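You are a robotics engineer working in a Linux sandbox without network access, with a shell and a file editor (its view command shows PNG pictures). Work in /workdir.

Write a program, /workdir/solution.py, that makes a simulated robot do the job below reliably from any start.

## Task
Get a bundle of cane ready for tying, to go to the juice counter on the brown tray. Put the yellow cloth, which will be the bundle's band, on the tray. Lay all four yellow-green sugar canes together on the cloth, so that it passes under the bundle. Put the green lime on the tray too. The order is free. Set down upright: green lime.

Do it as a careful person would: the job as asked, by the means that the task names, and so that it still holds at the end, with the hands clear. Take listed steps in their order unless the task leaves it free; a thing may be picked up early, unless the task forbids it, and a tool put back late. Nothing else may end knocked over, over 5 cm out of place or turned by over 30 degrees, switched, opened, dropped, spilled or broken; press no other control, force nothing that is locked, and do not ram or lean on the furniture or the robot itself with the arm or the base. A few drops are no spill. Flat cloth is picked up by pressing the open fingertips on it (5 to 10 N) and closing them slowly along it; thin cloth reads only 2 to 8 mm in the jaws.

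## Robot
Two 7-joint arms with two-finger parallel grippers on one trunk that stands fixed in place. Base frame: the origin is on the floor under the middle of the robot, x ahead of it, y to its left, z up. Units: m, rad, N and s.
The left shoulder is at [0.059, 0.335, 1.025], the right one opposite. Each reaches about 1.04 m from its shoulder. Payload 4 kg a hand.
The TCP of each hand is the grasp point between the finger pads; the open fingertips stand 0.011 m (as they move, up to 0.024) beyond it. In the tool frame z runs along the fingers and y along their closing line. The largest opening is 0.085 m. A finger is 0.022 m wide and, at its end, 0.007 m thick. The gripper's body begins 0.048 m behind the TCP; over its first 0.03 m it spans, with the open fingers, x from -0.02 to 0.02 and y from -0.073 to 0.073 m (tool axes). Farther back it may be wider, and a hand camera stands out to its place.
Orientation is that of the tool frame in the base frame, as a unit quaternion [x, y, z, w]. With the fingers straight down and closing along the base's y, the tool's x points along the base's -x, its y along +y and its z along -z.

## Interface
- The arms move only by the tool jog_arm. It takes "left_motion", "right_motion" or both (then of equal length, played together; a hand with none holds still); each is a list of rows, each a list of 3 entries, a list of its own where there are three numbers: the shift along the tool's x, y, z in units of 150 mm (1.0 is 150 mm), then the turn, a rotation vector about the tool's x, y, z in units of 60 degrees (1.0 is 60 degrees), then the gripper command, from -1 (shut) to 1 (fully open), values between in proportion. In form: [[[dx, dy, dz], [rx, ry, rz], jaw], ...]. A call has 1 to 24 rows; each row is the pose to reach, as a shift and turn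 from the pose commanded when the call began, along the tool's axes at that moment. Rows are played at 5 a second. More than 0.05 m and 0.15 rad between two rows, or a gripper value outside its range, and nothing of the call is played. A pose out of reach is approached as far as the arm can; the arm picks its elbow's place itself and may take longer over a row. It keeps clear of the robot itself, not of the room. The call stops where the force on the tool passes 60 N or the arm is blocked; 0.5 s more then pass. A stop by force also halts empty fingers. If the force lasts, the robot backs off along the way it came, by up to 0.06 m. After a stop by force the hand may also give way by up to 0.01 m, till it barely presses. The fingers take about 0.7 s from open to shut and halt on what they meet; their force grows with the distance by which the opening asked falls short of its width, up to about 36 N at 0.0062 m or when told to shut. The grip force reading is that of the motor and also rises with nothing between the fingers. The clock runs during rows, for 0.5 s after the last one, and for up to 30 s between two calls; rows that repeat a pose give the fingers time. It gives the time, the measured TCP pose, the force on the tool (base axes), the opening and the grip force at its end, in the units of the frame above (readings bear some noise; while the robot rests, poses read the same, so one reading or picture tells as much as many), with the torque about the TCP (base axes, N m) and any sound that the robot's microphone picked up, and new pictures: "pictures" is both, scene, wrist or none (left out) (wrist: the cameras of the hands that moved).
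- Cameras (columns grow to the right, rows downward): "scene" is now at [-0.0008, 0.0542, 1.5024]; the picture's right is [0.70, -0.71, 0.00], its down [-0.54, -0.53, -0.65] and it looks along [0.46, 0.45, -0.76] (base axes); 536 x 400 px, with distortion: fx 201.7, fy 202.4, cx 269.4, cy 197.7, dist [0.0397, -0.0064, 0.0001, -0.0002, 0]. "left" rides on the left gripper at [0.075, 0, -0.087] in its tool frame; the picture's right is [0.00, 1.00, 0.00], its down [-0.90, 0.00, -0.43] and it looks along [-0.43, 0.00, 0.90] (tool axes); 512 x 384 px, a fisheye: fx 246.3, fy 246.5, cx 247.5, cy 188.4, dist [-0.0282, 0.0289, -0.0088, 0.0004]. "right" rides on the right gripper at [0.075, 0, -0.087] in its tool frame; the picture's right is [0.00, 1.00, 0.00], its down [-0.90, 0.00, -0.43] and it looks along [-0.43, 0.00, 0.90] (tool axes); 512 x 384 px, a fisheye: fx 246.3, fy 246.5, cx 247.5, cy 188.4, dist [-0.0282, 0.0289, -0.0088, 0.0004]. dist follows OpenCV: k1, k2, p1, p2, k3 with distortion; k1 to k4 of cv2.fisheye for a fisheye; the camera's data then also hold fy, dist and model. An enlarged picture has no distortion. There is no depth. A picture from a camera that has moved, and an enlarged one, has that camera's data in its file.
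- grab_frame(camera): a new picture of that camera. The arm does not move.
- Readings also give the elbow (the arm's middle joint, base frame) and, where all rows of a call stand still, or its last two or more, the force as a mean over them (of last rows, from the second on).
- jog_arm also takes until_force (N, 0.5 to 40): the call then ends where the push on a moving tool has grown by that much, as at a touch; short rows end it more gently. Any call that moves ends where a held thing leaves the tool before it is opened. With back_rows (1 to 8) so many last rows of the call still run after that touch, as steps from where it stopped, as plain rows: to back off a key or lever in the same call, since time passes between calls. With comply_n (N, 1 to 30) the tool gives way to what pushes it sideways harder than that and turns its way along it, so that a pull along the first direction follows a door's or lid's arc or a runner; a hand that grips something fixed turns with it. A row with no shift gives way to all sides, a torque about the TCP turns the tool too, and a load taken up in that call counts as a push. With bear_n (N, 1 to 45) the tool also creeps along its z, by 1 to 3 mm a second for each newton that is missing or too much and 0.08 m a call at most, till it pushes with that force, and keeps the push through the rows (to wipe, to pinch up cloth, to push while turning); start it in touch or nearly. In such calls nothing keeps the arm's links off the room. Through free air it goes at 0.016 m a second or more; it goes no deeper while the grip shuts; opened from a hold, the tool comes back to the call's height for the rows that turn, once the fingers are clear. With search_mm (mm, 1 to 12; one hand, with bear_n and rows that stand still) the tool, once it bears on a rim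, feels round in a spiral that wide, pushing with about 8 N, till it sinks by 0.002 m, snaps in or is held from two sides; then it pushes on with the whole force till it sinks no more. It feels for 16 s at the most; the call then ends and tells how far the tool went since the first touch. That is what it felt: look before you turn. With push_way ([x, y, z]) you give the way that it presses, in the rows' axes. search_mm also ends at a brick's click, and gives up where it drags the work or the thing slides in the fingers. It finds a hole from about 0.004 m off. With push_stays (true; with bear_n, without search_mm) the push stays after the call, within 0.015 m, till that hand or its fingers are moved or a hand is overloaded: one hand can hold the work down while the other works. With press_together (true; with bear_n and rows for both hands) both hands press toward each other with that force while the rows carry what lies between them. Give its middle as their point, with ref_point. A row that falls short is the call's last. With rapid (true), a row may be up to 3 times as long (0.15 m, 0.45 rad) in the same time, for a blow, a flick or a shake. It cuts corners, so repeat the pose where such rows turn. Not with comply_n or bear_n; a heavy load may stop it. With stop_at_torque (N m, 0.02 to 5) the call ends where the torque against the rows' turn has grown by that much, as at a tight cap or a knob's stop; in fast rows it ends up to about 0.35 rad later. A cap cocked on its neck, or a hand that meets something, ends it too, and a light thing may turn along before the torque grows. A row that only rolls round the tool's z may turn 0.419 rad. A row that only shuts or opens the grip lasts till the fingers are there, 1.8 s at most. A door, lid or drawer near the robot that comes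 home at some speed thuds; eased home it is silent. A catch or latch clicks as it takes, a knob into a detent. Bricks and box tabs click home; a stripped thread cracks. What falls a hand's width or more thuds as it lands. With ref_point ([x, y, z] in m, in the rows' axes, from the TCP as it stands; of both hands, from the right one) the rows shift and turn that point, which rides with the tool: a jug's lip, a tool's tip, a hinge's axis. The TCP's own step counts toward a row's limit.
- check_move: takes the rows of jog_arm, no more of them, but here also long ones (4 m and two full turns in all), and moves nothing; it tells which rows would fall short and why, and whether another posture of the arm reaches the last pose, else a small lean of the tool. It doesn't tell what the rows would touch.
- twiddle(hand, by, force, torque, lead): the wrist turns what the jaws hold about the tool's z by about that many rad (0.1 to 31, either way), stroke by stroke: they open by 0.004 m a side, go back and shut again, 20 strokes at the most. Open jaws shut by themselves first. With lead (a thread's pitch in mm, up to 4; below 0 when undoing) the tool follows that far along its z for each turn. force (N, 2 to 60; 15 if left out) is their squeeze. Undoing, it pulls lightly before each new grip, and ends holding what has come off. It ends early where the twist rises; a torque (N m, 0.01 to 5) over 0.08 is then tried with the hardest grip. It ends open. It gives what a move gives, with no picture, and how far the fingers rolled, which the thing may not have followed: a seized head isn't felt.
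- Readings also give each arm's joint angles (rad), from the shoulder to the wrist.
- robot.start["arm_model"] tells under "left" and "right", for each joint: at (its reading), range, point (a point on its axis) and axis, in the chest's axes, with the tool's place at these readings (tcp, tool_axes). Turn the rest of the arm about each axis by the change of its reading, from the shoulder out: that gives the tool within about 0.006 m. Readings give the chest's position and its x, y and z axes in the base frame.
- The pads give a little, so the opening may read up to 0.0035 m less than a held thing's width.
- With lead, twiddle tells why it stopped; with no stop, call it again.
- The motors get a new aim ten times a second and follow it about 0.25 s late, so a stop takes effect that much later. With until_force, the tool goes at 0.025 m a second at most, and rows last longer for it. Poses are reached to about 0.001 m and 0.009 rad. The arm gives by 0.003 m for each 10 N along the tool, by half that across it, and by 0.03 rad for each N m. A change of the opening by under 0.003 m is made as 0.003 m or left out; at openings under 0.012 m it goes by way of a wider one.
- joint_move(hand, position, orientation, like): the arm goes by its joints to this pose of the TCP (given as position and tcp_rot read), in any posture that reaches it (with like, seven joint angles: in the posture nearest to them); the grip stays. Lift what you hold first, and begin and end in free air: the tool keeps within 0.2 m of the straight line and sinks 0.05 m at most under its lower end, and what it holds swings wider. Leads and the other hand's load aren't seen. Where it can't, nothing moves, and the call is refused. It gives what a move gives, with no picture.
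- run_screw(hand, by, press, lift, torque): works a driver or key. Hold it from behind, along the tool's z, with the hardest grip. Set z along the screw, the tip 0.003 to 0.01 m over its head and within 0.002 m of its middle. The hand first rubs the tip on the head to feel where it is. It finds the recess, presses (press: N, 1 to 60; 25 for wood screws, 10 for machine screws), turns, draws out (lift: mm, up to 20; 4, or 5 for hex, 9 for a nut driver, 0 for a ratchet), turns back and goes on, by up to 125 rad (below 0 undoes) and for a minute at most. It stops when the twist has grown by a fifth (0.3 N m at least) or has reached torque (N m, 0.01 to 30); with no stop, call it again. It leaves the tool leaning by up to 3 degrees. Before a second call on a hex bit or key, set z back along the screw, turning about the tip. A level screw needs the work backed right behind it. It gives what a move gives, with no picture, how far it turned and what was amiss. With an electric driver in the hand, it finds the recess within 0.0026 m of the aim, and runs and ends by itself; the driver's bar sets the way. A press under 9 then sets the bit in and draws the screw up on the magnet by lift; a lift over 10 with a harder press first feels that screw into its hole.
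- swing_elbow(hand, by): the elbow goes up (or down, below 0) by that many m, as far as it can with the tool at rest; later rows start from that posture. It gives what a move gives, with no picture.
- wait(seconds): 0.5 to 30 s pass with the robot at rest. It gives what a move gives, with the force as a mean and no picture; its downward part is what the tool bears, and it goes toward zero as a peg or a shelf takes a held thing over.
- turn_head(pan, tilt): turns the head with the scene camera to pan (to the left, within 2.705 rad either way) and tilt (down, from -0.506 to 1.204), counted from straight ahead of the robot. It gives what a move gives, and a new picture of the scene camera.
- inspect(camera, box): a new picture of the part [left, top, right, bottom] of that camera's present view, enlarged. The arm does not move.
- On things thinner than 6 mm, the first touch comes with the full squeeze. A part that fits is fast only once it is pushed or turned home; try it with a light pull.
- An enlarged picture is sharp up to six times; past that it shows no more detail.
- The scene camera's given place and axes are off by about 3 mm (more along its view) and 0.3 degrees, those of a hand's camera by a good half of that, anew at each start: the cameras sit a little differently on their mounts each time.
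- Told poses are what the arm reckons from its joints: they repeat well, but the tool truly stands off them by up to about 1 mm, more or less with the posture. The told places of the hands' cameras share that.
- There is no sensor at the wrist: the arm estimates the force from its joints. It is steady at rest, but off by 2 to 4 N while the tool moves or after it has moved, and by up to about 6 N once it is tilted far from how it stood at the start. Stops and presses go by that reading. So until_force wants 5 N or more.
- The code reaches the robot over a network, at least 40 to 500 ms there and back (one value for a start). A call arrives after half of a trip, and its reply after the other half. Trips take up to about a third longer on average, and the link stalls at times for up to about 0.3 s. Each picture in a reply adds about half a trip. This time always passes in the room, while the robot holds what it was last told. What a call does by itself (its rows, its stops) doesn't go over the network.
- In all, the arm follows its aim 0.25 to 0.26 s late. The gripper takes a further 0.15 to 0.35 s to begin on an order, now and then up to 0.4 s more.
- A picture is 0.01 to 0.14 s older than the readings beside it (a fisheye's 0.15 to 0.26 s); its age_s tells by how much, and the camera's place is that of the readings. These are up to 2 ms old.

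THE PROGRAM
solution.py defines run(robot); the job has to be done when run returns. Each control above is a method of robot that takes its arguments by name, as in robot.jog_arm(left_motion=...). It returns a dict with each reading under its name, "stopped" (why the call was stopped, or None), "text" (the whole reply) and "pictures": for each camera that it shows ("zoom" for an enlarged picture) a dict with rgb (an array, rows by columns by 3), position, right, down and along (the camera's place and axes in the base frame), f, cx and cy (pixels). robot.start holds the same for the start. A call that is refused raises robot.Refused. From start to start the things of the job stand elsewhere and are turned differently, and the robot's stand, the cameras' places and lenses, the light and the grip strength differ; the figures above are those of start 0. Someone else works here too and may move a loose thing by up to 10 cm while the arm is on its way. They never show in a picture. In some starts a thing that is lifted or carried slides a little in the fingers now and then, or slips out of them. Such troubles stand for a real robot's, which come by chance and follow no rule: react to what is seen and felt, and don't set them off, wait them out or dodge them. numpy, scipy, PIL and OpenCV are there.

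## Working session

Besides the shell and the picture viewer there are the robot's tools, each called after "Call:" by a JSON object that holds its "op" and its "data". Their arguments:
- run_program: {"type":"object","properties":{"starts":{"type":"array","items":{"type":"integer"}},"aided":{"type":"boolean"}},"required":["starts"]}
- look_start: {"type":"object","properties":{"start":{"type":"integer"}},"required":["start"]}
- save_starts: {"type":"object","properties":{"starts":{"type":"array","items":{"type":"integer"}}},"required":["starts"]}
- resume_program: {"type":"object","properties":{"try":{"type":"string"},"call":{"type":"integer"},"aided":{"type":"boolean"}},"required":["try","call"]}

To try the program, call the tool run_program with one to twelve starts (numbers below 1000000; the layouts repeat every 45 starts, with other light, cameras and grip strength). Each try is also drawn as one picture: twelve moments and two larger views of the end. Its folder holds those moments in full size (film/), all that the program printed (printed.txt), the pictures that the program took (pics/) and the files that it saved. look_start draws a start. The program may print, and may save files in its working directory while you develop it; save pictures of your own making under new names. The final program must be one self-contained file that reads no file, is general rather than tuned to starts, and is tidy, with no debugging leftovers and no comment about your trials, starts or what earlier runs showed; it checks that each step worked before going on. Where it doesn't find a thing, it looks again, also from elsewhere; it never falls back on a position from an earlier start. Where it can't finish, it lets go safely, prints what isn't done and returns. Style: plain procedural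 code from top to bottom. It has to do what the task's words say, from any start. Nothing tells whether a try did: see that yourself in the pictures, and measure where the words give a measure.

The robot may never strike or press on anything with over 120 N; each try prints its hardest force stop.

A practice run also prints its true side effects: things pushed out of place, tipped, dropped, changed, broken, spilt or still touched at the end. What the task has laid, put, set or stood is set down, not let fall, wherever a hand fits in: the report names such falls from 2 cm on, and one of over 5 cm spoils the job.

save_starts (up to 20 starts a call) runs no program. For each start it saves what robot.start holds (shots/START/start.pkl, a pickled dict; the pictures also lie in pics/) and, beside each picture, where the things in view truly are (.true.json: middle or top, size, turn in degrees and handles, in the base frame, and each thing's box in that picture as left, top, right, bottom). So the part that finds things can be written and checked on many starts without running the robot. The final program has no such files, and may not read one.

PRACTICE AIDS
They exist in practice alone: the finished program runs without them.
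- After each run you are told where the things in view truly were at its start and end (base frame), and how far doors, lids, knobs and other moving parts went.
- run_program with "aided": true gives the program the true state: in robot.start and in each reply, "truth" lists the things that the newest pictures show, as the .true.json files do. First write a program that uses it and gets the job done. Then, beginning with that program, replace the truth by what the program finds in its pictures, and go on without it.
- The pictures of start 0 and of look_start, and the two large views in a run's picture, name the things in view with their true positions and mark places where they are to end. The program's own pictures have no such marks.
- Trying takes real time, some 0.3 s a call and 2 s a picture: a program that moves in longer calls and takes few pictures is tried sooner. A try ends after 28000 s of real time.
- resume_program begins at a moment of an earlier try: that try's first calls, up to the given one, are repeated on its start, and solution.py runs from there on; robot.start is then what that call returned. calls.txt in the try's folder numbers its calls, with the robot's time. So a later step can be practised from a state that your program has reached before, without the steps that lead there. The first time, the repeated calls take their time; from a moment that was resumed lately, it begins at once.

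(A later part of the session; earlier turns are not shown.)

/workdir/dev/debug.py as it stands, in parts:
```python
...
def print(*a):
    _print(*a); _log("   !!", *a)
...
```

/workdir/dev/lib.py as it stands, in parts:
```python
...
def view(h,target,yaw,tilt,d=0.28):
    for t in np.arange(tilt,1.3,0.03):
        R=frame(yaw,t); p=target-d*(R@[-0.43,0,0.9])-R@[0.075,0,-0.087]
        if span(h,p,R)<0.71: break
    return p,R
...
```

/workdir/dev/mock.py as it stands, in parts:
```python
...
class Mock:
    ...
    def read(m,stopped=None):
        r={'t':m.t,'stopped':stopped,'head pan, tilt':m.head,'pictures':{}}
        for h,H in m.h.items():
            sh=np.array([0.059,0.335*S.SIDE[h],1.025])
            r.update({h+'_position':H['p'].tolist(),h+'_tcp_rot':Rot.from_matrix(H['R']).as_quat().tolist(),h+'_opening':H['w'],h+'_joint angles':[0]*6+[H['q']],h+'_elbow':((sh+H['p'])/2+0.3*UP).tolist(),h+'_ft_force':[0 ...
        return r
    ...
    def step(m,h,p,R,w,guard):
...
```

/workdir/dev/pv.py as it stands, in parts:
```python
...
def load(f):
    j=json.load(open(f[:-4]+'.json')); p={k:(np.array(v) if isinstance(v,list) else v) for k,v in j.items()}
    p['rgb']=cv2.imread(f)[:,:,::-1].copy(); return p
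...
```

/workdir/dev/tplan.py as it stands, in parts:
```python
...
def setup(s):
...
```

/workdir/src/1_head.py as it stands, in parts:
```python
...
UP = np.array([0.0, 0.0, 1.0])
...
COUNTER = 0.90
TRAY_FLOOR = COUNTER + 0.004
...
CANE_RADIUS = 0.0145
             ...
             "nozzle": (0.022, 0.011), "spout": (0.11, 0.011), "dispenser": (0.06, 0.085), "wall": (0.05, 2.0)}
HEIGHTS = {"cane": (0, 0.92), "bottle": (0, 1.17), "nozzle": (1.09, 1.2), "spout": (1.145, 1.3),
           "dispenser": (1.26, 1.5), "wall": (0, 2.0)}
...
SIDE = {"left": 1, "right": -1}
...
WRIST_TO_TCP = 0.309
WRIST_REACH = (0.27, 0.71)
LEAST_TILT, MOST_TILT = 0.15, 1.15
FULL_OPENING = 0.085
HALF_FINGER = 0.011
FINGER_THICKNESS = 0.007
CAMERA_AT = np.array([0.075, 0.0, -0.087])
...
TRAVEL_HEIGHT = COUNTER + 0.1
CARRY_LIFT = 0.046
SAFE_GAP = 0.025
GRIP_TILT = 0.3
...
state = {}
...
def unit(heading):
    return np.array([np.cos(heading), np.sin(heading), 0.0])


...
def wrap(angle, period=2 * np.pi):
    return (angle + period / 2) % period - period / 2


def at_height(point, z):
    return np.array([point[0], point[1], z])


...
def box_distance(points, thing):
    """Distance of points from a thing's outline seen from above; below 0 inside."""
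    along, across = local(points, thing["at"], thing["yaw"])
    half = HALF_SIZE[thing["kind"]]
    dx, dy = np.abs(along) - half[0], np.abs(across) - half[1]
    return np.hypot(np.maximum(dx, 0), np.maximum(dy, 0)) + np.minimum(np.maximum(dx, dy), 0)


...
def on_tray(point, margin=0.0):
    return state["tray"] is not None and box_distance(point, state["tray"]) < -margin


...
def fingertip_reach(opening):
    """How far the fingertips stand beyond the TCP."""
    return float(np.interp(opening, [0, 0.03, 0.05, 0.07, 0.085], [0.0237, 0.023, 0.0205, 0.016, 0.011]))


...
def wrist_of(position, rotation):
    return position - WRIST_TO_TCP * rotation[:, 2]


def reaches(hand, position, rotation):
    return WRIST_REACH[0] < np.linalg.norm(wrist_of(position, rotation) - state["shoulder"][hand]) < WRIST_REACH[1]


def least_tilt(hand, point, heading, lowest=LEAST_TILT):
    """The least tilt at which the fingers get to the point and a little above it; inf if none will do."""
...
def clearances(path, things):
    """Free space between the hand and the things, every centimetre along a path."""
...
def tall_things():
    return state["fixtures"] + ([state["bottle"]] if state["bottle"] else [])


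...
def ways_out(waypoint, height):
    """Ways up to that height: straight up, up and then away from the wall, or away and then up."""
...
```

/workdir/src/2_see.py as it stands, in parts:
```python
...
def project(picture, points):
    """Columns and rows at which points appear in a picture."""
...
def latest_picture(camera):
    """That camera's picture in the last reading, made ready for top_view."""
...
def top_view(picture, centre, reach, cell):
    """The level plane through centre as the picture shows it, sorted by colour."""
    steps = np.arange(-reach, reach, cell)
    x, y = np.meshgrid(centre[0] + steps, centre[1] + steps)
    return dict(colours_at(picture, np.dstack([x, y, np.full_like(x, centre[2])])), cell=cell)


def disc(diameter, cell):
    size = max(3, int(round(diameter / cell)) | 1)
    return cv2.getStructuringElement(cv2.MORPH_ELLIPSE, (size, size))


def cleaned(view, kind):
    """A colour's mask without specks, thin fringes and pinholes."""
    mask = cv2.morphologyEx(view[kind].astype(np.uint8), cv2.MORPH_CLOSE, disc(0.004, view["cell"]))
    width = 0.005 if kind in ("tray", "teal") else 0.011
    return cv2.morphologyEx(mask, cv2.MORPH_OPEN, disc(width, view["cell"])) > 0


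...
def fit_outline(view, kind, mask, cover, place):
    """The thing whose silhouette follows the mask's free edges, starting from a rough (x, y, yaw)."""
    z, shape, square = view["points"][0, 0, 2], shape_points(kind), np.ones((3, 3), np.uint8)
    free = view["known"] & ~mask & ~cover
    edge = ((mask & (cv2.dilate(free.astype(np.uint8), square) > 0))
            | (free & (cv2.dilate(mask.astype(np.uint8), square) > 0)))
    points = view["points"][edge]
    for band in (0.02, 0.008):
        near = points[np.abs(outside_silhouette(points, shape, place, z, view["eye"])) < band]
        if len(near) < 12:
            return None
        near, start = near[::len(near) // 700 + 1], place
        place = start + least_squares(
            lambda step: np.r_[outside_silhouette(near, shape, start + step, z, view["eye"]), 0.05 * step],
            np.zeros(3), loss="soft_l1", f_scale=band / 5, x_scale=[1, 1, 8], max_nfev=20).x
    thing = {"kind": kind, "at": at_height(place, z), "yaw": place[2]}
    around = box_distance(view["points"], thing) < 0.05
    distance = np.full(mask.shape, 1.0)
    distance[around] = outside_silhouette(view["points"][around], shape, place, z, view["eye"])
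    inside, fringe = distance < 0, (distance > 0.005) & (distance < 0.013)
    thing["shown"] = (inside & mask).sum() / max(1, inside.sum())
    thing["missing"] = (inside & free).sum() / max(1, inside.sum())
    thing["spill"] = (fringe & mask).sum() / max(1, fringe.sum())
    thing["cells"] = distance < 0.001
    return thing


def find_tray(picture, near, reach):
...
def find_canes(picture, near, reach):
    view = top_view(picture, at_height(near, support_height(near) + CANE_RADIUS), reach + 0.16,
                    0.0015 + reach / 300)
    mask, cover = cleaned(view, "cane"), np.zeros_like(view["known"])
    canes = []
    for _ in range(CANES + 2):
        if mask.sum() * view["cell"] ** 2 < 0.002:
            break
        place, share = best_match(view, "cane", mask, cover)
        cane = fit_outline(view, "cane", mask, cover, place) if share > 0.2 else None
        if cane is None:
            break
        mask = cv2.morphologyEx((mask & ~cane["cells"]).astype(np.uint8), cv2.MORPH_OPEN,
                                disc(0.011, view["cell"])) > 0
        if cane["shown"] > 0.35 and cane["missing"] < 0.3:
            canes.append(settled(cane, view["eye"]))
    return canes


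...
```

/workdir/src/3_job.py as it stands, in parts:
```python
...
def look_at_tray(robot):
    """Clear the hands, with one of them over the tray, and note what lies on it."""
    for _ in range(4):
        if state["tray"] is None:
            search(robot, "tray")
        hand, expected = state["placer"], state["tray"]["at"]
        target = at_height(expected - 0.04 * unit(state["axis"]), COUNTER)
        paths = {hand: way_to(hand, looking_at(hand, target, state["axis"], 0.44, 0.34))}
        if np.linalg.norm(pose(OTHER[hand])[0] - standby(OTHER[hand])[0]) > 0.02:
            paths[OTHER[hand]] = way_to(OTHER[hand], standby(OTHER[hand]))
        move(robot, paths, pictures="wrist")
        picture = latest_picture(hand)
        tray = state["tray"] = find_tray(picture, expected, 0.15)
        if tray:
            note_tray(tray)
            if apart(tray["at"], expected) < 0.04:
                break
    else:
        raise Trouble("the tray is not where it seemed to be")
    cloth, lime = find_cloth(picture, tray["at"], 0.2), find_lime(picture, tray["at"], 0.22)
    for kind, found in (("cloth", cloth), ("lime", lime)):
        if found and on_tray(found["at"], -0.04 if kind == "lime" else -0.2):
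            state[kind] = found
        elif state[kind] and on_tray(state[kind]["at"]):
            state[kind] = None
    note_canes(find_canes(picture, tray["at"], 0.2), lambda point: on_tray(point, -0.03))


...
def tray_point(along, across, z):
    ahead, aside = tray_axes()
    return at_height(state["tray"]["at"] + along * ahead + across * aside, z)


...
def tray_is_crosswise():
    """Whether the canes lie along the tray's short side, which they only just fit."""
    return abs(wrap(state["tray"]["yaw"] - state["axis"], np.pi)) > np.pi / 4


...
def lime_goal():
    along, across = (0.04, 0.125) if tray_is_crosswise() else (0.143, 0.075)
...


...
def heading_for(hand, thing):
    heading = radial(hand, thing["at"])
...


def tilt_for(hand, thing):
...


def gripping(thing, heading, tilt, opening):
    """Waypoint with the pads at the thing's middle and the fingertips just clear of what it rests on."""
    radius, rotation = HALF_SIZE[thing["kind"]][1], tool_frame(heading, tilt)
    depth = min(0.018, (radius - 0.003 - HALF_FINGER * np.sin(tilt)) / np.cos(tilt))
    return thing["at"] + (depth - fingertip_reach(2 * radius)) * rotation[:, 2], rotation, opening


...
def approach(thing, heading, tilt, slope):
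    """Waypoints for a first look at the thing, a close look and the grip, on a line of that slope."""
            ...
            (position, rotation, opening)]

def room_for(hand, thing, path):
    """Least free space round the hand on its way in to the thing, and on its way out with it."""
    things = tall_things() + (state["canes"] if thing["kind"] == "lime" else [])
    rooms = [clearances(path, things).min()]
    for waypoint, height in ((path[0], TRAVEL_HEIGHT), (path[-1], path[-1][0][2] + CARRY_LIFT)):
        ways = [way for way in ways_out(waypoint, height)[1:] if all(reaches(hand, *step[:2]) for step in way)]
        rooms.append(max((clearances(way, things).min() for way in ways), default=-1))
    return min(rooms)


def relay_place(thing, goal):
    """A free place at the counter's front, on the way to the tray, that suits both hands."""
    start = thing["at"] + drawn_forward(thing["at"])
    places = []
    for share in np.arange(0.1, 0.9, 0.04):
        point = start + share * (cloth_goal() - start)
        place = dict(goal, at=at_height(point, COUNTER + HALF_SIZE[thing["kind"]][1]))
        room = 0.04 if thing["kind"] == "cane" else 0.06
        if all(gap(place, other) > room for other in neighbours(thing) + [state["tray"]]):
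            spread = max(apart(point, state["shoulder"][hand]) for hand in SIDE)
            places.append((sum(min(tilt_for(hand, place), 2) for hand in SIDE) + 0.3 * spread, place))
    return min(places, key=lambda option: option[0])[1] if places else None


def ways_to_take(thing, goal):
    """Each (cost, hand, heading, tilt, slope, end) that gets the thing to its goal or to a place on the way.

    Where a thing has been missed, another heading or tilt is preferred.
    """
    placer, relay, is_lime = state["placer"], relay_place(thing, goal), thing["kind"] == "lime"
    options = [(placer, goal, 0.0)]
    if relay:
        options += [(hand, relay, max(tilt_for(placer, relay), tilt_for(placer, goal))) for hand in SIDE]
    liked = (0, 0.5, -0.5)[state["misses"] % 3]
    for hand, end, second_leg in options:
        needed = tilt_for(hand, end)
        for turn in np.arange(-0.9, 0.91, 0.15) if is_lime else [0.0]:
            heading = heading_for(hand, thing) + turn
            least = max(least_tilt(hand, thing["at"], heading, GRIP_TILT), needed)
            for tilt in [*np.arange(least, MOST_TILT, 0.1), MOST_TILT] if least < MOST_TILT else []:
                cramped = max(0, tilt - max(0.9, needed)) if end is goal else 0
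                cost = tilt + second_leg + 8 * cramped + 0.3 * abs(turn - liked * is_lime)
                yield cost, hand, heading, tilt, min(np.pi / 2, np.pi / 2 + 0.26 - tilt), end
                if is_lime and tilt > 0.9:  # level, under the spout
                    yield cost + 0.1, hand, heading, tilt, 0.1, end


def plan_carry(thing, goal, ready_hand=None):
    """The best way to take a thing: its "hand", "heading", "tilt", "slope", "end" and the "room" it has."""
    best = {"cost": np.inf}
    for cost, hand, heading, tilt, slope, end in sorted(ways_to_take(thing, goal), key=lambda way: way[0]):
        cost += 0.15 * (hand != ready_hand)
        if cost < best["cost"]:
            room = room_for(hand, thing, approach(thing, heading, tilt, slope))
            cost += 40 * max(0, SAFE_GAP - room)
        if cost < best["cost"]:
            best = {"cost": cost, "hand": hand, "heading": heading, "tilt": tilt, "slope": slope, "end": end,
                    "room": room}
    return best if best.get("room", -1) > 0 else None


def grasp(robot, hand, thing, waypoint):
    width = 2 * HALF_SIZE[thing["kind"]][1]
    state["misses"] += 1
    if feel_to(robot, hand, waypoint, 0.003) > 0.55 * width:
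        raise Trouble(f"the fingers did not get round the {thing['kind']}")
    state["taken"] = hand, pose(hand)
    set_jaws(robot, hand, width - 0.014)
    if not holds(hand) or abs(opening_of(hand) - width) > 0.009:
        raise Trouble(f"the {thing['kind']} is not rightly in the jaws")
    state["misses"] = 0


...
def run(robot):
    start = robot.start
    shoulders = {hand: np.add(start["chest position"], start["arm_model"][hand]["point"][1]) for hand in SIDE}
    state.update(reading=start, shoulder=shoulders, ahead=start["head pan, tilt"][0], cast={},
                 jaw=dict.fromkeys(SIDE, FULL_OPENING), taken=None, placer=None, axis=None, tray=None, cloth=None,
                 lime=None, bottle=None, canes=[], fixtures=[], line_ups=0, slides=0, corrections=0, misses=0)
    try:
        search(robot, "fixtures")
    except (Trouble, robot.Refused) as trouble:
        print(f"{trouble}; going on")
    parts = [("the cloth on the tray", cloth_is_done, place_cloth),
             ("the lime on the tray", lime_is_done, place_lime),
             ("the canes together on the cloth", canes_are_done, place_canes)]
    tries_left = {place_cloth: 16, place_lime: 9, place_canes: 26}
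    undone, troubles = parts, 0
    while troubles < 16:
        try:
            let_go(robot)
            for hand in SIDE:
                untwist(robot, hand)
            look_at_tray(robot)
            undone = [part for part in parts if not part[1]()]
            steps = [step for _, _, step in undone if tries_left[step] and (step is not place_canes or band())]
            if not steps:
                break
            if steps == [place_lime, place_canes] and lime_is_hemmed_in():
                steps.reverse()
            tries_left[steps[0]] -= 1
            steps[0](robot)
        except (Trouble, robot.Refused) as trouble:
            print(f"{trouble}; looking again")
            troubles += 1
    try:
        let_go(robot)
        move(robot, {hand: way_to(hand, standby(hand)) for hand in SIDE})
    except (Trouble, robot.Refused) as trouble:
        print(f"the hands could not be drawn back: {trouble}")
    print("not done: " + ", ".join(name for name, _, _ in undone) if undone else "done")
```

```bash
cd /workdir && cat > dev/rp.py <<'EOF'
"""replay helper: load solution and a hand picture of a run with the needed state"""
import sys,json,pickle; sys.path.insert(0,'/workdir/dev')
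import pv
exec(open('/workdir/src/1_head.py').read()+open('/workdir/src/2_see.py').read()+open('/workdir/src/3_job.py').read())
def pic(f,opening=0.085,tray=None,ahead=0.0):
    p=pv.load(f); hand=f.split('_')[-1][:-4]
    if hand!='scene':
        Rc=np.column_stack([p['right'],p['down'],p['along']])
        T=np.column_stack([[0,1,0],[-0.9029,0,-0.43],[-0.43,0,0.9029]])
        R=Rc@T.T; u,_,vt=np.linalg.svd(R); R=u@vt
        pos=p['position']-R@CAMERA_AT
        rd={hand+'_position':pos,hand+'_tcp_rot':Rotation.from_matrix(R).as_quat(),hand+'_opening':opening}
    else: rd={}
    rd['pictures']={hand:p}
    state.update(reading=rd,cast={},tray=tray,ahead=ahead,fixtures=[])
    return latest_picture(hand)
def F(t): return None if t is None else "(%.3f %.3f %.0f|%.2f %.2f)" % (t["at"][0], t["at"][1], np.degrees(wrap(t["yaw"], np.pi)), t.get("shown", 0), t.get("missing", 0))
def show(view,P):
    c,r=(a.astype(np.float32) for a in project(P,view['points'])); rgb=cv2.remap(P['rgb'],c,r,cv2.INTER_LINEAR)
    m=np.zeros_like(rgb); m[view['known']]=70
    for k,col in (('tray',(140,70,30)),('cloth',(255,220,0)),('cane',(120,200,200)),('lime',(0,255,0))): m[view[k]]=col
    return np.hstack([rgb[::-1].transpose(1,0,2)[::-1],m[::-1].transpose(1,0,2)[::-1]])
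EOF
python3 - <<'EOF'
import sys; sys.path.insert(0,'dev')
from rp import *
import glob
out=[]
for d in ('016_start60','016_start50'):
    fs=sorted(glob.glob(f'runs/{d}/pics/*_left.png'))
    for f in fs[::-1]:
        p=pv.load(f)
        if abs(p['position'][2]-1.225)<0.02 and abs(p['position'][1]-0.34)<0.05: break
    P=pic(f); t=find_tray(P,np.array([0.66,0.34,0.9]),0.15); state['tray']=t
    print(f,P['position'],F(t),[F(c) for c in find_canes(P,t['at'],0.2)])
    v=top_view(P,at_height(t['at'],TRAY_FLOOR+CANE_RADIUS),0.22,0.001); out.append(show(v,P))
cv2.imwrite('/tmp/m.png',np.vstack(out)[:,:,::-1])
EOF
```

```text
runs/016_start60/pics/380_left.png [0.6478 0.3429 1.2385] (0.657 0.343 89|0.51 0.01) ['(0.660 0.319 1|0.99 0.01)', '(0.659 0.289 1|0.99 0.01)', '(0.661 0.255 -1|0.98 0.02)']
runs/016_start50/pics/176_left.png [0.6524 0.3322 1.2402] (0.674 0.333 90|0.53 0.00) ['(0.674 0.306 -0|0.99 0.01)', '(0.672 0.276 -0|1.00 0.00)', '(0.675 0.244 -1|1.00 0.00)', '(0.677 0.217 0|0.62 0.27)']
```

View /tmp/m.png

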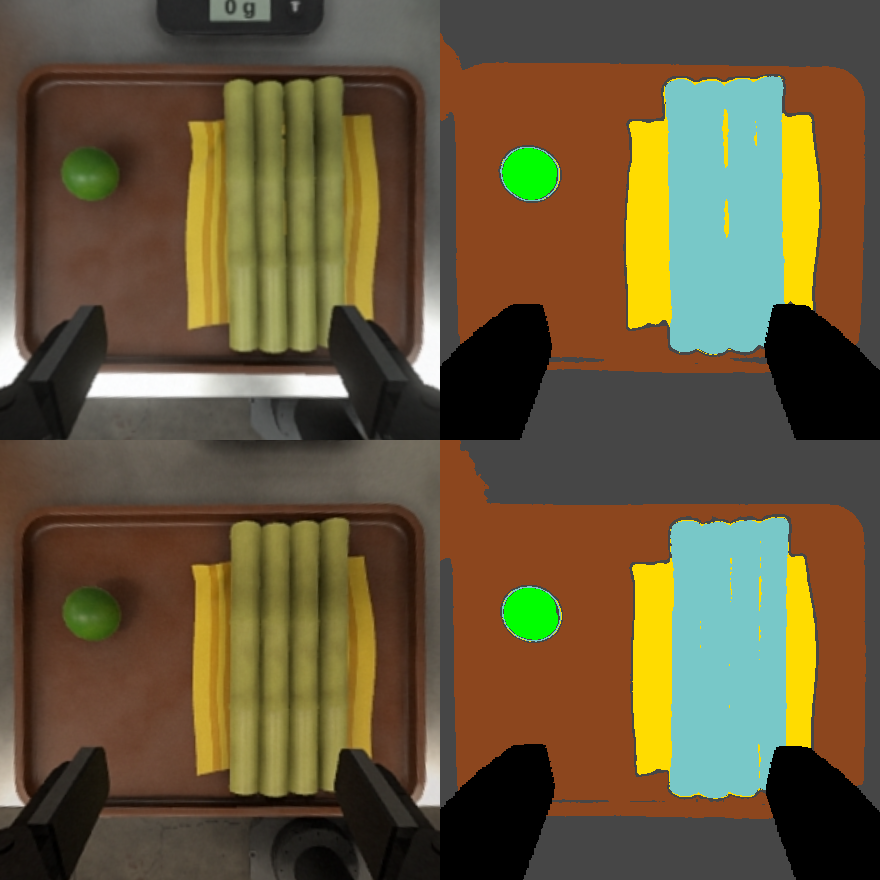

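```bash
cd /workdir && python3 - <<'EOF'
p='src/2_see.py'; s=open(p).read()
s=s.replace('''    mask, cover = cleaned(view, "cane"), np.zeros_like(view["known"])
    canes = []
''','''    mask, cover = cleaned(view, "cane"), np.zeros_like(view["known"])
    grooves = cv2.morphologyEx(view["brightness"], cv2.MORPH_BLACKHAT, disc(0.013, view["cell"])) > 0.1
    mask &= ~(grooves & (cv2.morphologyEx(mask.astype(np.uint8), cv2.MORPH_OPEN, disc(0.045, view["cell"])) > 0))
    canes = []
''')
open(p,'w').write(s)
EOF
cat > dev/tc.py <<'EOF'
import sys; sys.path.insert(0,'/workdir/dev')
from rp import *
import glob
out=[]
for d in sorted(glob.glob('runs/016_*')+glob.glob('runs/013_*')):
    fs=sorted(glob.glob(f'{d}/pics/*_left.png')); last=pv.load(fs[-1])['position']
    looks=[f for f in fs if np.linalg.norm(np.array(json.load(open(f[:-4]+'.json'))['position'])-last)<0.012]
    if '71' in d: 
        looks=[f for f in fs if np.linalg.norm(np.array(json.load(open(f[:-4]+'.json'))['position'])-[0.648,0.342,1.239])<0.012]
    for f in looks[-2:]:
        P=pic(f); aim=P['position']+P['along']*(0.9-P['position'][2])/P['along'][2]
        t=find_tray(P,aim,0.15); state['tray']=t
        K=[c for c in find_canes(P,t['at'],0.2) if on_tray(c['at'])]
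        ax=unit(K[0]['yaw']+np.pi/2); K.sort(key=lambda c:c['at']@ax)
        print(f[5:],len(K),np.round(np.diff([c['at']@ax for c in K])*1000,0),np.round([np.degrees(wrap(c['yaw']-K[0]['yaw'],np.pi)) for c in K],0),np.round([c['missing'] for c in K],2),np.round([c['shown'] for c in K],2))
    v=top_view(P,at_height(t['at'],TRAY_FLOOR+CANE_RADIUS),0.19,0.0015+0.2/300)
    g=cv2.morphologyEx(v["brightness"], cv2.MORPH_BLACKHAT, disc(0.013, v["cell"]))
    out.append(cv2.resize(np.dstack([np.clip(g*600,0,255),(g>0.1)*v['cane']*255,v['cane']*110]).astype(np.uint8),(350,350)))
cv2.imwrite('/tmp/m.png',np.vstack([np.hstack(out[i:i+4]) for i in range(0,12,4)]))
EOF
python3 dev/tc.py
```

```text
013_start0/pics/132_left.png 4 [44. 44. 39.] [ 0. -2. -3. -1.] [0.09 0.03 0.03 0.06] [0.75 0.97 0.97 0.94]
013_start0/pics/142_left.png 3 [31. 33.] [0. 1. 0.] [0.3  0.25 0.14] [0.7  0.75 0.86]
013_start2/pics/098_left.png 2 [44.] [0. 1.] [0.06 0.07] [0.94 0.93]
013_start2/pics/136_left.png 4 [27. 28. 31.] [ 0. -0. -1. -0.] [0.25 0.24 0.22 0.21] [0.75 0.76 0.78 0.79]
013_start20/pics/151_left.png 4 [32. 27. 27.] [ 0.  0. -0. -0.] [0.22 0.26 0.28 0.29] [0.78 0.74 0.72 0.71]
013_start20/pics/161_left.png 4 [32. 26. 27.] [ 0.  0. -0. -0.] [0.2  0.25 0.29 0.3 ] [0.8  0.75 0.71 0.7 ]
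013_start22/pics/158_left.png 4 [45. 42. 38.] [ 0. -2. -1. -2.] [0.1  0.04 0.03 0.05] [0.79 0.96 0.97 0.95]
013_start22/pics/168_left.png 2 [33.] [ 0. -0.] [0.29 0.17] [0.71 0.83]
016_start45/pics/111_left.png 4 [46. 38. 40.] [ 0.  0. -1. -0.] [0.1  0.05 0.03 0.06] [0.84 0.95 0.97 0.94]
016_start45/pics/122_left.png 2 [32.] [ 0. -0.] [0.27 0.21] [0.73 0.79]
016_start46/pics/138_left.png 4 [44. 42. 41.] [ 0. -0. -1.  0.] [0.1  0.06 0.05 0.1 ] [0.72 0.94 0.95 0.9 ]
016_start46/pics/148_left.png 2 [33.] [0. 1.] [0.19 0.29] [0.81 0.71]
016_start50/pics/161_left.png 2 [32.] [ 0. -0.] [0.2  0.29] [0.8  0.71]
016_start50/pics/176_left.png 1 [] [0.] [0.19] [0.81]
016_start53/pics/136_left.png 4 [39. 43. 45.] [ 0.  4. -0.  1.] [0.06 0.02 0.04 0.1 ] [0.94 0.98 0.96 0.76]
016_start53/pics/146_left.png 3 [32. 31.] [ 0.  0. -0.] [0.17 0.25 0.27] [0.83 0.75 0.73]
016_start55/pics/153_left.png 4 [39. 42. 45.] [ 0. -2.  0. -0.] [0.05 0.01 0.04 0.1 ] [0.95 0.99 0.96 0.76]
016_start55/pics/164_left.png 1 [] [0.] [0.17] [0.83]Traceback (most recent call last):
  File "/workdir/dev/tc.py", line 14, in <module>
    ax=unit(K[0]['yaw']+np.pi/2); K.sort(key=lambda c:c['at']@ax)
            ~^^^
IndexError: list index out of range
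```

View /tmp/m.png

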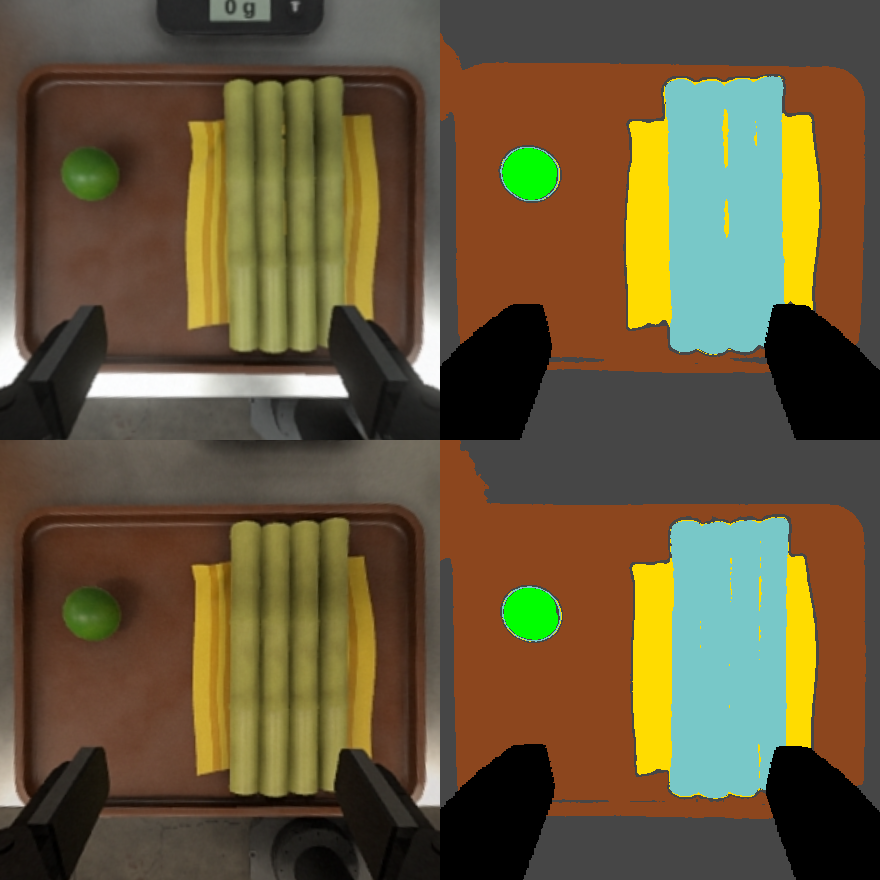

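```bash
cd /workdir && sed -i 's/cv2.MORPH_BLACKHAT, disc(0.013, view\["cell"\])) > 0.1/cv2.MORPH_BLACKHAT, disc(0.006, view["cell"])) > 0.06/' src/2_see.py && sed -i 's/disc(0.013, v\["cell"\])/disc(0.006, v["cell"])/; s/(g>0.1)/(g>0.06)/' dev/tc.py && python3 dev/tc.py
```

```text
013_start0/pics/132_left.png 4 [44. 44. 39.] [ 0. -2. -3. -1.] [0.09 0.03 0.03 0.06] [0.75 0.97 0.97 0.94]
013_start0/pics/142_left.png 4 [28. 31. 30.] [ 0. -0. -0. -0.] [0.21 0.05 0.06 0.04] [0.67 0.95 0.94 0.96]
013_start2/pics/098_left.png 2 [44.] [0. 1.] [0.06 0.07] [0.94 0.93]
013_start2/pics/136_left.png 4 [28. 30. 30.] [ 0. -0. -0. -0.] [0.14 0.05 0.05 0.1 ] [0.86 0.95 0.95 0.9 ]
013_start20/pics/151_left.png 4 [30. 29. 29.] [ 0. -0. -0. -0.] [0.11 0.06 0.12 0.17] [0.89 0.94 0.88 0.83]
013_start20/pics/161_left.png 4 [30. 30. 28.] [ 0.  0. -0.  0.] [0.08 0.08 0.09 0.18] [0.92 0.92 0.91 0.82]
013_start22/pics/158_left.png 4 [45. 42. 38.] [ 0. -2. -1. -2.] [0.1  0.04 0.03 0.05] [0.79 0.96 0.97 0.95]
013_start22/pics/168_left.png 4 [28. 30. 30.] [ 0. -0. -0. -1.] [0.2  0.1  0.1  0.07] [0.74 0.9  0.9  0.93]
016_start45/pics/111_left.png 4 [46. 38. 40.] [ 0.  0. -1. -0.] [0.1  0.05 0.03 0.06] [0.84 0.95 0.97 0.94]
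016_start45/pics/122_left.png 4 [29. 30. 30.] [ 0. -0. -0. -0.] [0.2  0.08 0.07 0.08] [0.8  0.92 0.93 0.92]
016_start46/pics/138_left.png 4 [44. 42. 41.] [ 0. -0. -1.  0.] [0.1  0.06 0.05 0.1 ] [0.72 0.94 0.95 0.9 ]
016_start46/pics/148_left.png 4 [27. 30. 30.] [ 0. -0. -0. -0.] [0.26 0.14 0.1  0.08] [0.62 0.86 0.9  0.92]
016_start50/pics/161_left.png 4 [29. 30. 30.] [ 0. -1. -1. -1.] [0.22 0.13 0.11 0.08] [0.66 0.87 0.89 0.92]
016_start50/pics/176_left.png 4 [29. 30. 30.] [ 0. -1. -1. -1.] [0.21 0.12 0.1  0.08] [0.68 0.88 0.9  0.92]
016_start53/pics/136_left.png 4 [39. 43. 45.] [ 0.  4. -0.  1.] [0.06 0.02 0.04 0.1 ] [0.94 0.98 0.96 0.76]
016_start53/pics/146_left.png 4 [30. 31. 28.] [ 0. -0. -0. -0.] [0.06 0.05 0.06 0.22] [0.94 0.95 0.94 0.68]
016_start55/pics/153_left.png 4 [39. 42. 45.] [ 0. -2.  0. -0.] [0.05 0.01 0.04 0.1 ] [0.95 0.99 0.96 0.76]
016_start55/pics/164_left.png 4 [30. 30. 29.] [ 0. -0. -0.  0.] [0.07 0.09 0.12 0.17] [0.93 0.91 0.88 0.77]
016_start60/pics/377_left.png 1 [] [0.] [0.1] [0.43]Traceback (most recent call last):
  File "/workdir/dev/tc.py", line 14, in <module>
    ax=unit(K[0]['yaw']+np.pi/2); K.sort(key=lambda c:c['at']@ax)
            ~^^^
IndexError: list index out of range
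```

View /tmp/m.png

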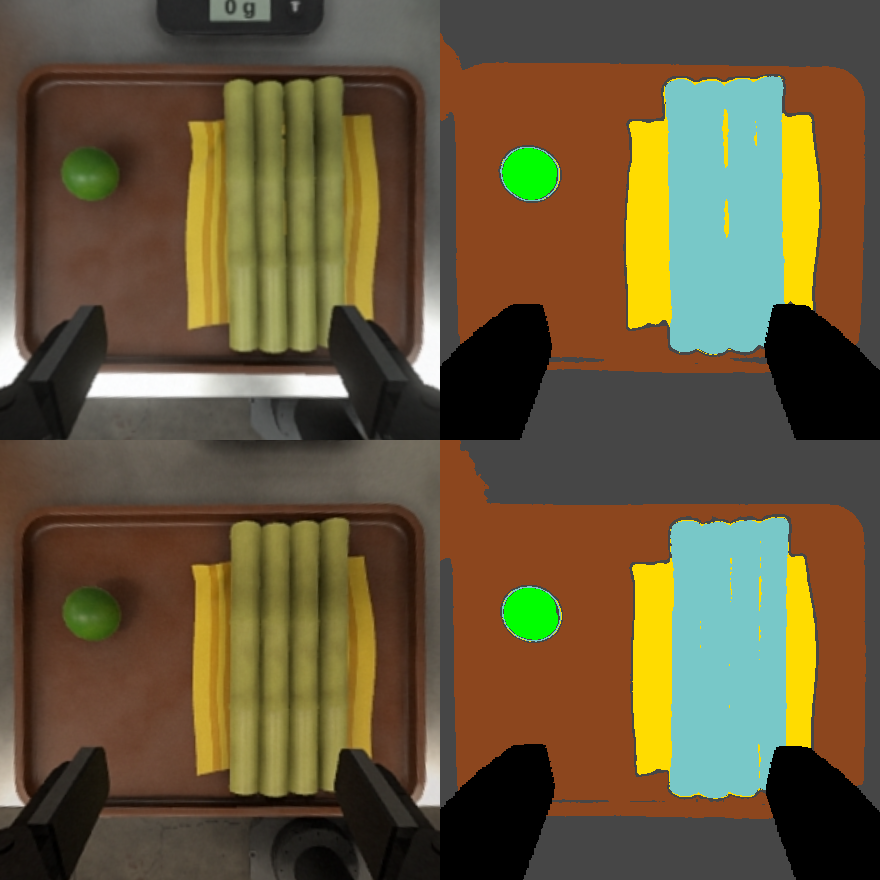

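```bash
cd /workdir && grep -n "L\[" runs/016_start71/log.txt | sed -e 's/.*\(L\[[^]]*\] y[^ ]* t[^ ]*\).*/\1/' ; grep -n -B3 "L\[1.04" runs/016_start71/log.txt | cut -c1-150; grep -h "L\[" runs/016_start4[56]/log.txt runs/016_start5*/log.txt | sed -e 's/.*\(L\[[^]]*\] y[^ ]* t[^ ]*\).*/\1/' | tr '\n' ';'; python3 - <<'EOF'
p='src/2_see.py'; s=open(p).read()
s=s.replace('''thing["cells"] = distance < 0.001''','''thing["cells"] = distance < -0.001''')
s=s.replace('''if cane["shown"] > 0.35 and cane["missing"] < 0.3:''','''if cane["shown"] > 0.35 and cane["missing"] < 0.35:''')
open(p,'w').write(s)

p='src/1_head.py'; s=open(p).read()
s=s.replace('''WRIST_REACH = (0.27, 0.71)
LEAST_TILT, MOST_TILT = 0.15, 1.15
''','''WRIST_REACH = (0.27, 0.71)
STRETCHED_REACH = 0.733
LEAST_TILT, MOST_TILT, STRETCHED_TILT = 0.15, 1.15, 1.25
''')
s=s.replace('''def reaches(hand, position, rotation):
    return WRIST_REACH[0] < np.linalg.norm(wrist_of(position, rotation) - state["shoulder"][hand]) < WRIST_REACH[1]
''','''def reaches(hand, position, rotation, farthest=WRIST_REACH[1]):
    return WRIST_REACH[0] < np.linalg.norm(wrist_of(position, rotation) - state["shoulder"][hand]) < farthest
''')
s=s.replace('''HEIGHTS = {"cane": (0, 0.92), "bottle"''','''HEIGHTS = {"tray": (0, 0.91), "cane": (0, 0.92), "bottle"''')
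open(p,'w').write(s)

p='src/3_job.py'; s=open(p).read()
s=s.replace('''    depth = min(0.018, (radius - 0.003 - HALF_FINGER * np.sin(tilt)) / np.cos(tilt))
    return thing["at"] + (depth - fingertip_reach(2 * radius)) * rotation[:, 2], rotation, opening
''','''    stretch = 0.07 * max(0, tilt - MOST_TILT)  # a flat hand holds higher up and nearer the tips
    depth = min(0.018 - stretch, (radius - 0.003 - HALF_FINGER * np.sin(tilt)) / np.cos(tilt))
    return thing["at"] + stretch * UP + (depth - fingertip_reach(2 * radius)) * rotation[:, 2], rotation, opening
''')
old=s[s.index('def room_for'):s.index('def relay_place')]
s=s.replace(old,'''def room_for(hand, thing, path, landing):
    """Least free space round the hand on its way in to the thing, on its way out with it and at the landing."""
    things = tall_things()
    if thing["kind"] == "lime":
        things = things + state["canes"] + ([] if on_tray(thing["at"]) else [state["tray"]])
    rooms = [clearances(path, things).min()]
    for waypoint, height in ((path[0], TRAVEL_HEIGHT), (path[-1], path[-1][0][2] + CARRY_LIFT)):
        ways = [way for way in ways_out(waypoint, height)[1:]
                if all(reaches(hand, *step[:2], STRETCHED_REACH) for step in way)]
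        rooms.append(max((clearances(way, things).min() for way in ways), default=-1))
    if not on_tray(landing[0]):
        rooms.append(clearances([landing, landing], things).min())
    return min(rooms)


''')
old=s[s.index('def ways_to_take'):s.index('def grasp')]
s=s.replace(old,'''def ways_to_take(thing, goal):
    """Each (cost, hand, heading, tilt, slope, end) that gets the thing to its goal or to a place on the way.

    Where a thing has been missed, another heading is preferred.
    """
    placer, relay, is_lime = state["placer"], relay_place(thing, goal), thing["kind"] == "lime"
    options = [(placer, goal, 0.0)]
    if relay:
        options += [(hand, relay, max(tilt_for(placer, relay), tilt_for(placer, goal))) for hand in SIDE]
    liked = (0, 0.5, -0.5)[state["misses"] % 3] * is_lime
    for hand, end, second_leg in options:
        needed = tilt_for(hand, end)
        for turn in np.arange(-0.9, 0.91, 0.1) if is_lime else [0.0]:
            heading = heading_for(hand, thing) + turn
            least = max(least_tilt(hand, thing["at"], heading, GRIP_TILT), needed)
            tilts = [*np.arange(least, MOST_TILT, 0.1), MOST_TILT] if least < MOST_TILT else []
            if is_lime and not tilts and needed < MOST_TILT:
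                tilts = [STRETCHED_TILT]
            for tilt in tilts:
                cramped = max(0, tilt - max(0.9, needed)) if end is goal else 0
                cost = tilt + second_leg + 8 * cramped + 0.3 * abs(turn - liked) + 0.5 * (tilt > MOST_TILT)
                yield cost, hand, heading, tilt, min(np.pi / 2, np.pi / 2 + 0.26 - tilt), end
                if is_lime and tilt > 0.9:  # level, under the spout
                    yield cost + 0.1, hand, heading, tilt, 0.1, end


def plan_carry(thing, goal, ready_hand=None):
    """The best way to take a thing: its "hand", "heading", "tilt", "slope", "end" and the "room" it has."""
    best = {"cost": np.inf, "room": -1}
    for cost, hand, heading, tilt, slope, end in sorted(ways_to_take(thing, goal), key=lambda way: way[0]):
        cost += 0.15 * (hand != ready_hand)
        path = approach(thing, heading, tilt, slope)
        if cost < best["cost"] and reaches(hand, *path[-1][:2], STRETCHED_REACH):
            room = room_for(hand, thing, path, gripping(end, heading_for(hand, end), tilt, 0))
            way = dict(cost=cost + 40 * max(0, SAFE_GAP - room), room=room, hand=hand, heading=heading, tilt=tilt,
                       slope=slope, end=end)
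            best = min(best, way, key=lambda option: option["cost"])
    return best if best["room"] > -0.02 else None


''')
s=s.replace('''        target = at_height(expected - 0.04 * unit(state["axis"]), COUNTER)
''','''        target = tray_point(-0.04, -0.035 * tray_is_crosswise() + (0, 0.03, -0.03)[state["troubles"] % 3], COUNTER)
''')
s=s.replace('''    undone, troubles = parts, 0
    while troubles < 16:''','''    undone = parts
    while state["troubles"] < 16:''').replace("            troubles += 1",'            state["troubles"] += 1').replace("corrections=0, misses=0)","corrections=0, misses=0,\n                 troubles=0)")
open(p,'w').write(s)
EOF
sh dev/build.sh; cat > dev/tfar.py <<'EOF'
import sys; sys.path.insert(0,'/workdir/dev')
from tplan import *
s=int(sys.argv[1]); a,B=setup(s); state['canes']=[]
vs=np.arange(0.28,-0.33,-0.04)
print('     ',' '.join('%5.2f '%v for v in vs))
for u in np.arange(1.08,0.87,-0.03):
    row=[]
    for v in vs:
        L=state['lime']={'kind':'lime','at':B(u,v,0.926),'yaw':0.}
        if box_distance(L['at'],state['bottle'])<0.026: row.append('  ### '); continue
        p=plan_carry(L,lime_goal())
        row.append('   -  ' if p is None else '%s%s%4d'%(p['hand'][0],'S' if p['tilt']>1.2 else ' ',min(99,p['room']*1000)))
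    print('%.2f '%u,' '.join(row))
EOF
time python3 dev/tfar.py 26
```

```text
L[0.948, -0.055, 0.926] y-31.0 t0
L[1.044, -0.051, 0.926] y-42.0 t0
196-   # found_again (0.948 -0.055 0|0.99 0.01)
197-   # plan_carry right h=0.30 t=0.86 s=1.0 room=0.010 (0.752 0.046 0|0.00 0.00)
198-110 284.6 bring<place_lime r p=[0.911, -0.066, 0.981] w=0.0680 F=[2.1, -1.8, -1.5] q=[0.2, 1.0, -0.2, 0.8, 0.3, 0.5, -0.2] 
199:   @ L[1.044, -0.051, 0.926] y-42.0 t0 
L[0.819, 0.568, 0.926] y142.0 t0;L[0.515, 0.537, 0.926] y166.0 t0;L[0.167, 0.828, 0.971] y-140.0 t0;L[0.168, 0.826, 0.93] y-140.0 t0;L[0.955, -0.115, 0.926] y-139.0 t0;L[0.755, 0.016, 0.926] y-91.0 t0;L[0.704, 0.516, 0.971] y-51.0 t1;L[0.704, 0.516, 0.93] y-51.0 t0;L[0.946, -0.083, 0.926] y34.0 t0;L[0.801, 0.039, 0.926] y47.0 t0;L[0.713, 0.457, 0.972] y78.0 t6;L[0.715, 0.456, 0.93] y78.0 t0;L[0.846, -0.542, 0.926] y12.0 t0;L[0.74, -0.224, 0.926] y83.0 t0;L[0.932, 0.19, 0.973] y110.0 t0;L[0.93, 0.189, 0.93] y110.0 t0;L[0.981, -0.167, 0.926] y-40.0 t0;L[0.775, -0.121, 0.926] y-7.0 t0;L[0.664, 0.479, 0.973] y39.0 t0;L[0.665, 0.48, 0.93] y39.0 t0;1267 solution.py
       0.28   0.24   0.20   0.16   0.12   0.08   0.04   0.00  -0.04  -0.08  -0.12  -0.16  -0.20  -0.24  -0.28  -0.32 
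1.08  lS  29 lS  28 lS  27 lS  -6    -      -      -      -      -      -      -   rS   6 rS  15 rS  25 rS  28 rS  31
1.05  l   48 l   48 l   30 lS  12    -     ###    ###    ###  rS -13 rS  20 rS  37 rS  22 r   16 r   22 r   32 r   42
1.02  l   48 l   48 l   30 l   -3   ###    ###    ###    ###  rS  -5 r   19 r   27 r   18 r   16 r   28 r   39 r   41
0.99  l   48 l   48 l   32 l    7   ###    ###    ###    ###  r  -10 r   22 r   38 r   28 r   25 r   31 r   32 r   40
0.96  l   47 l   47 l   45 l   21   ###    ###    ###    ###  r   11 r   28 r   29 r   31 r   25 r   32 r   26 r   40
0.93  l   47 l   47 l   47 l   32 l   24 l   19 l   19 r   24 r   32 r   33 r   27 l   38 r   25 r   29 r   33 r   40
0.90  l   47 l   47 l   47 l   47 l   40 l   41 l   39 l   38 l   36 l   53 r   29 l   40 l   24 r   25 r   32 r   40
0.87  l   42 l   40 l   38 l   38 l   47 l   50 l   60 l   67 l   66 l   77 l   63 l   31 r   26 r   25 r   26 r   44
real	0m6.351s
user	0m6.381s
sys	0m0.076s
```

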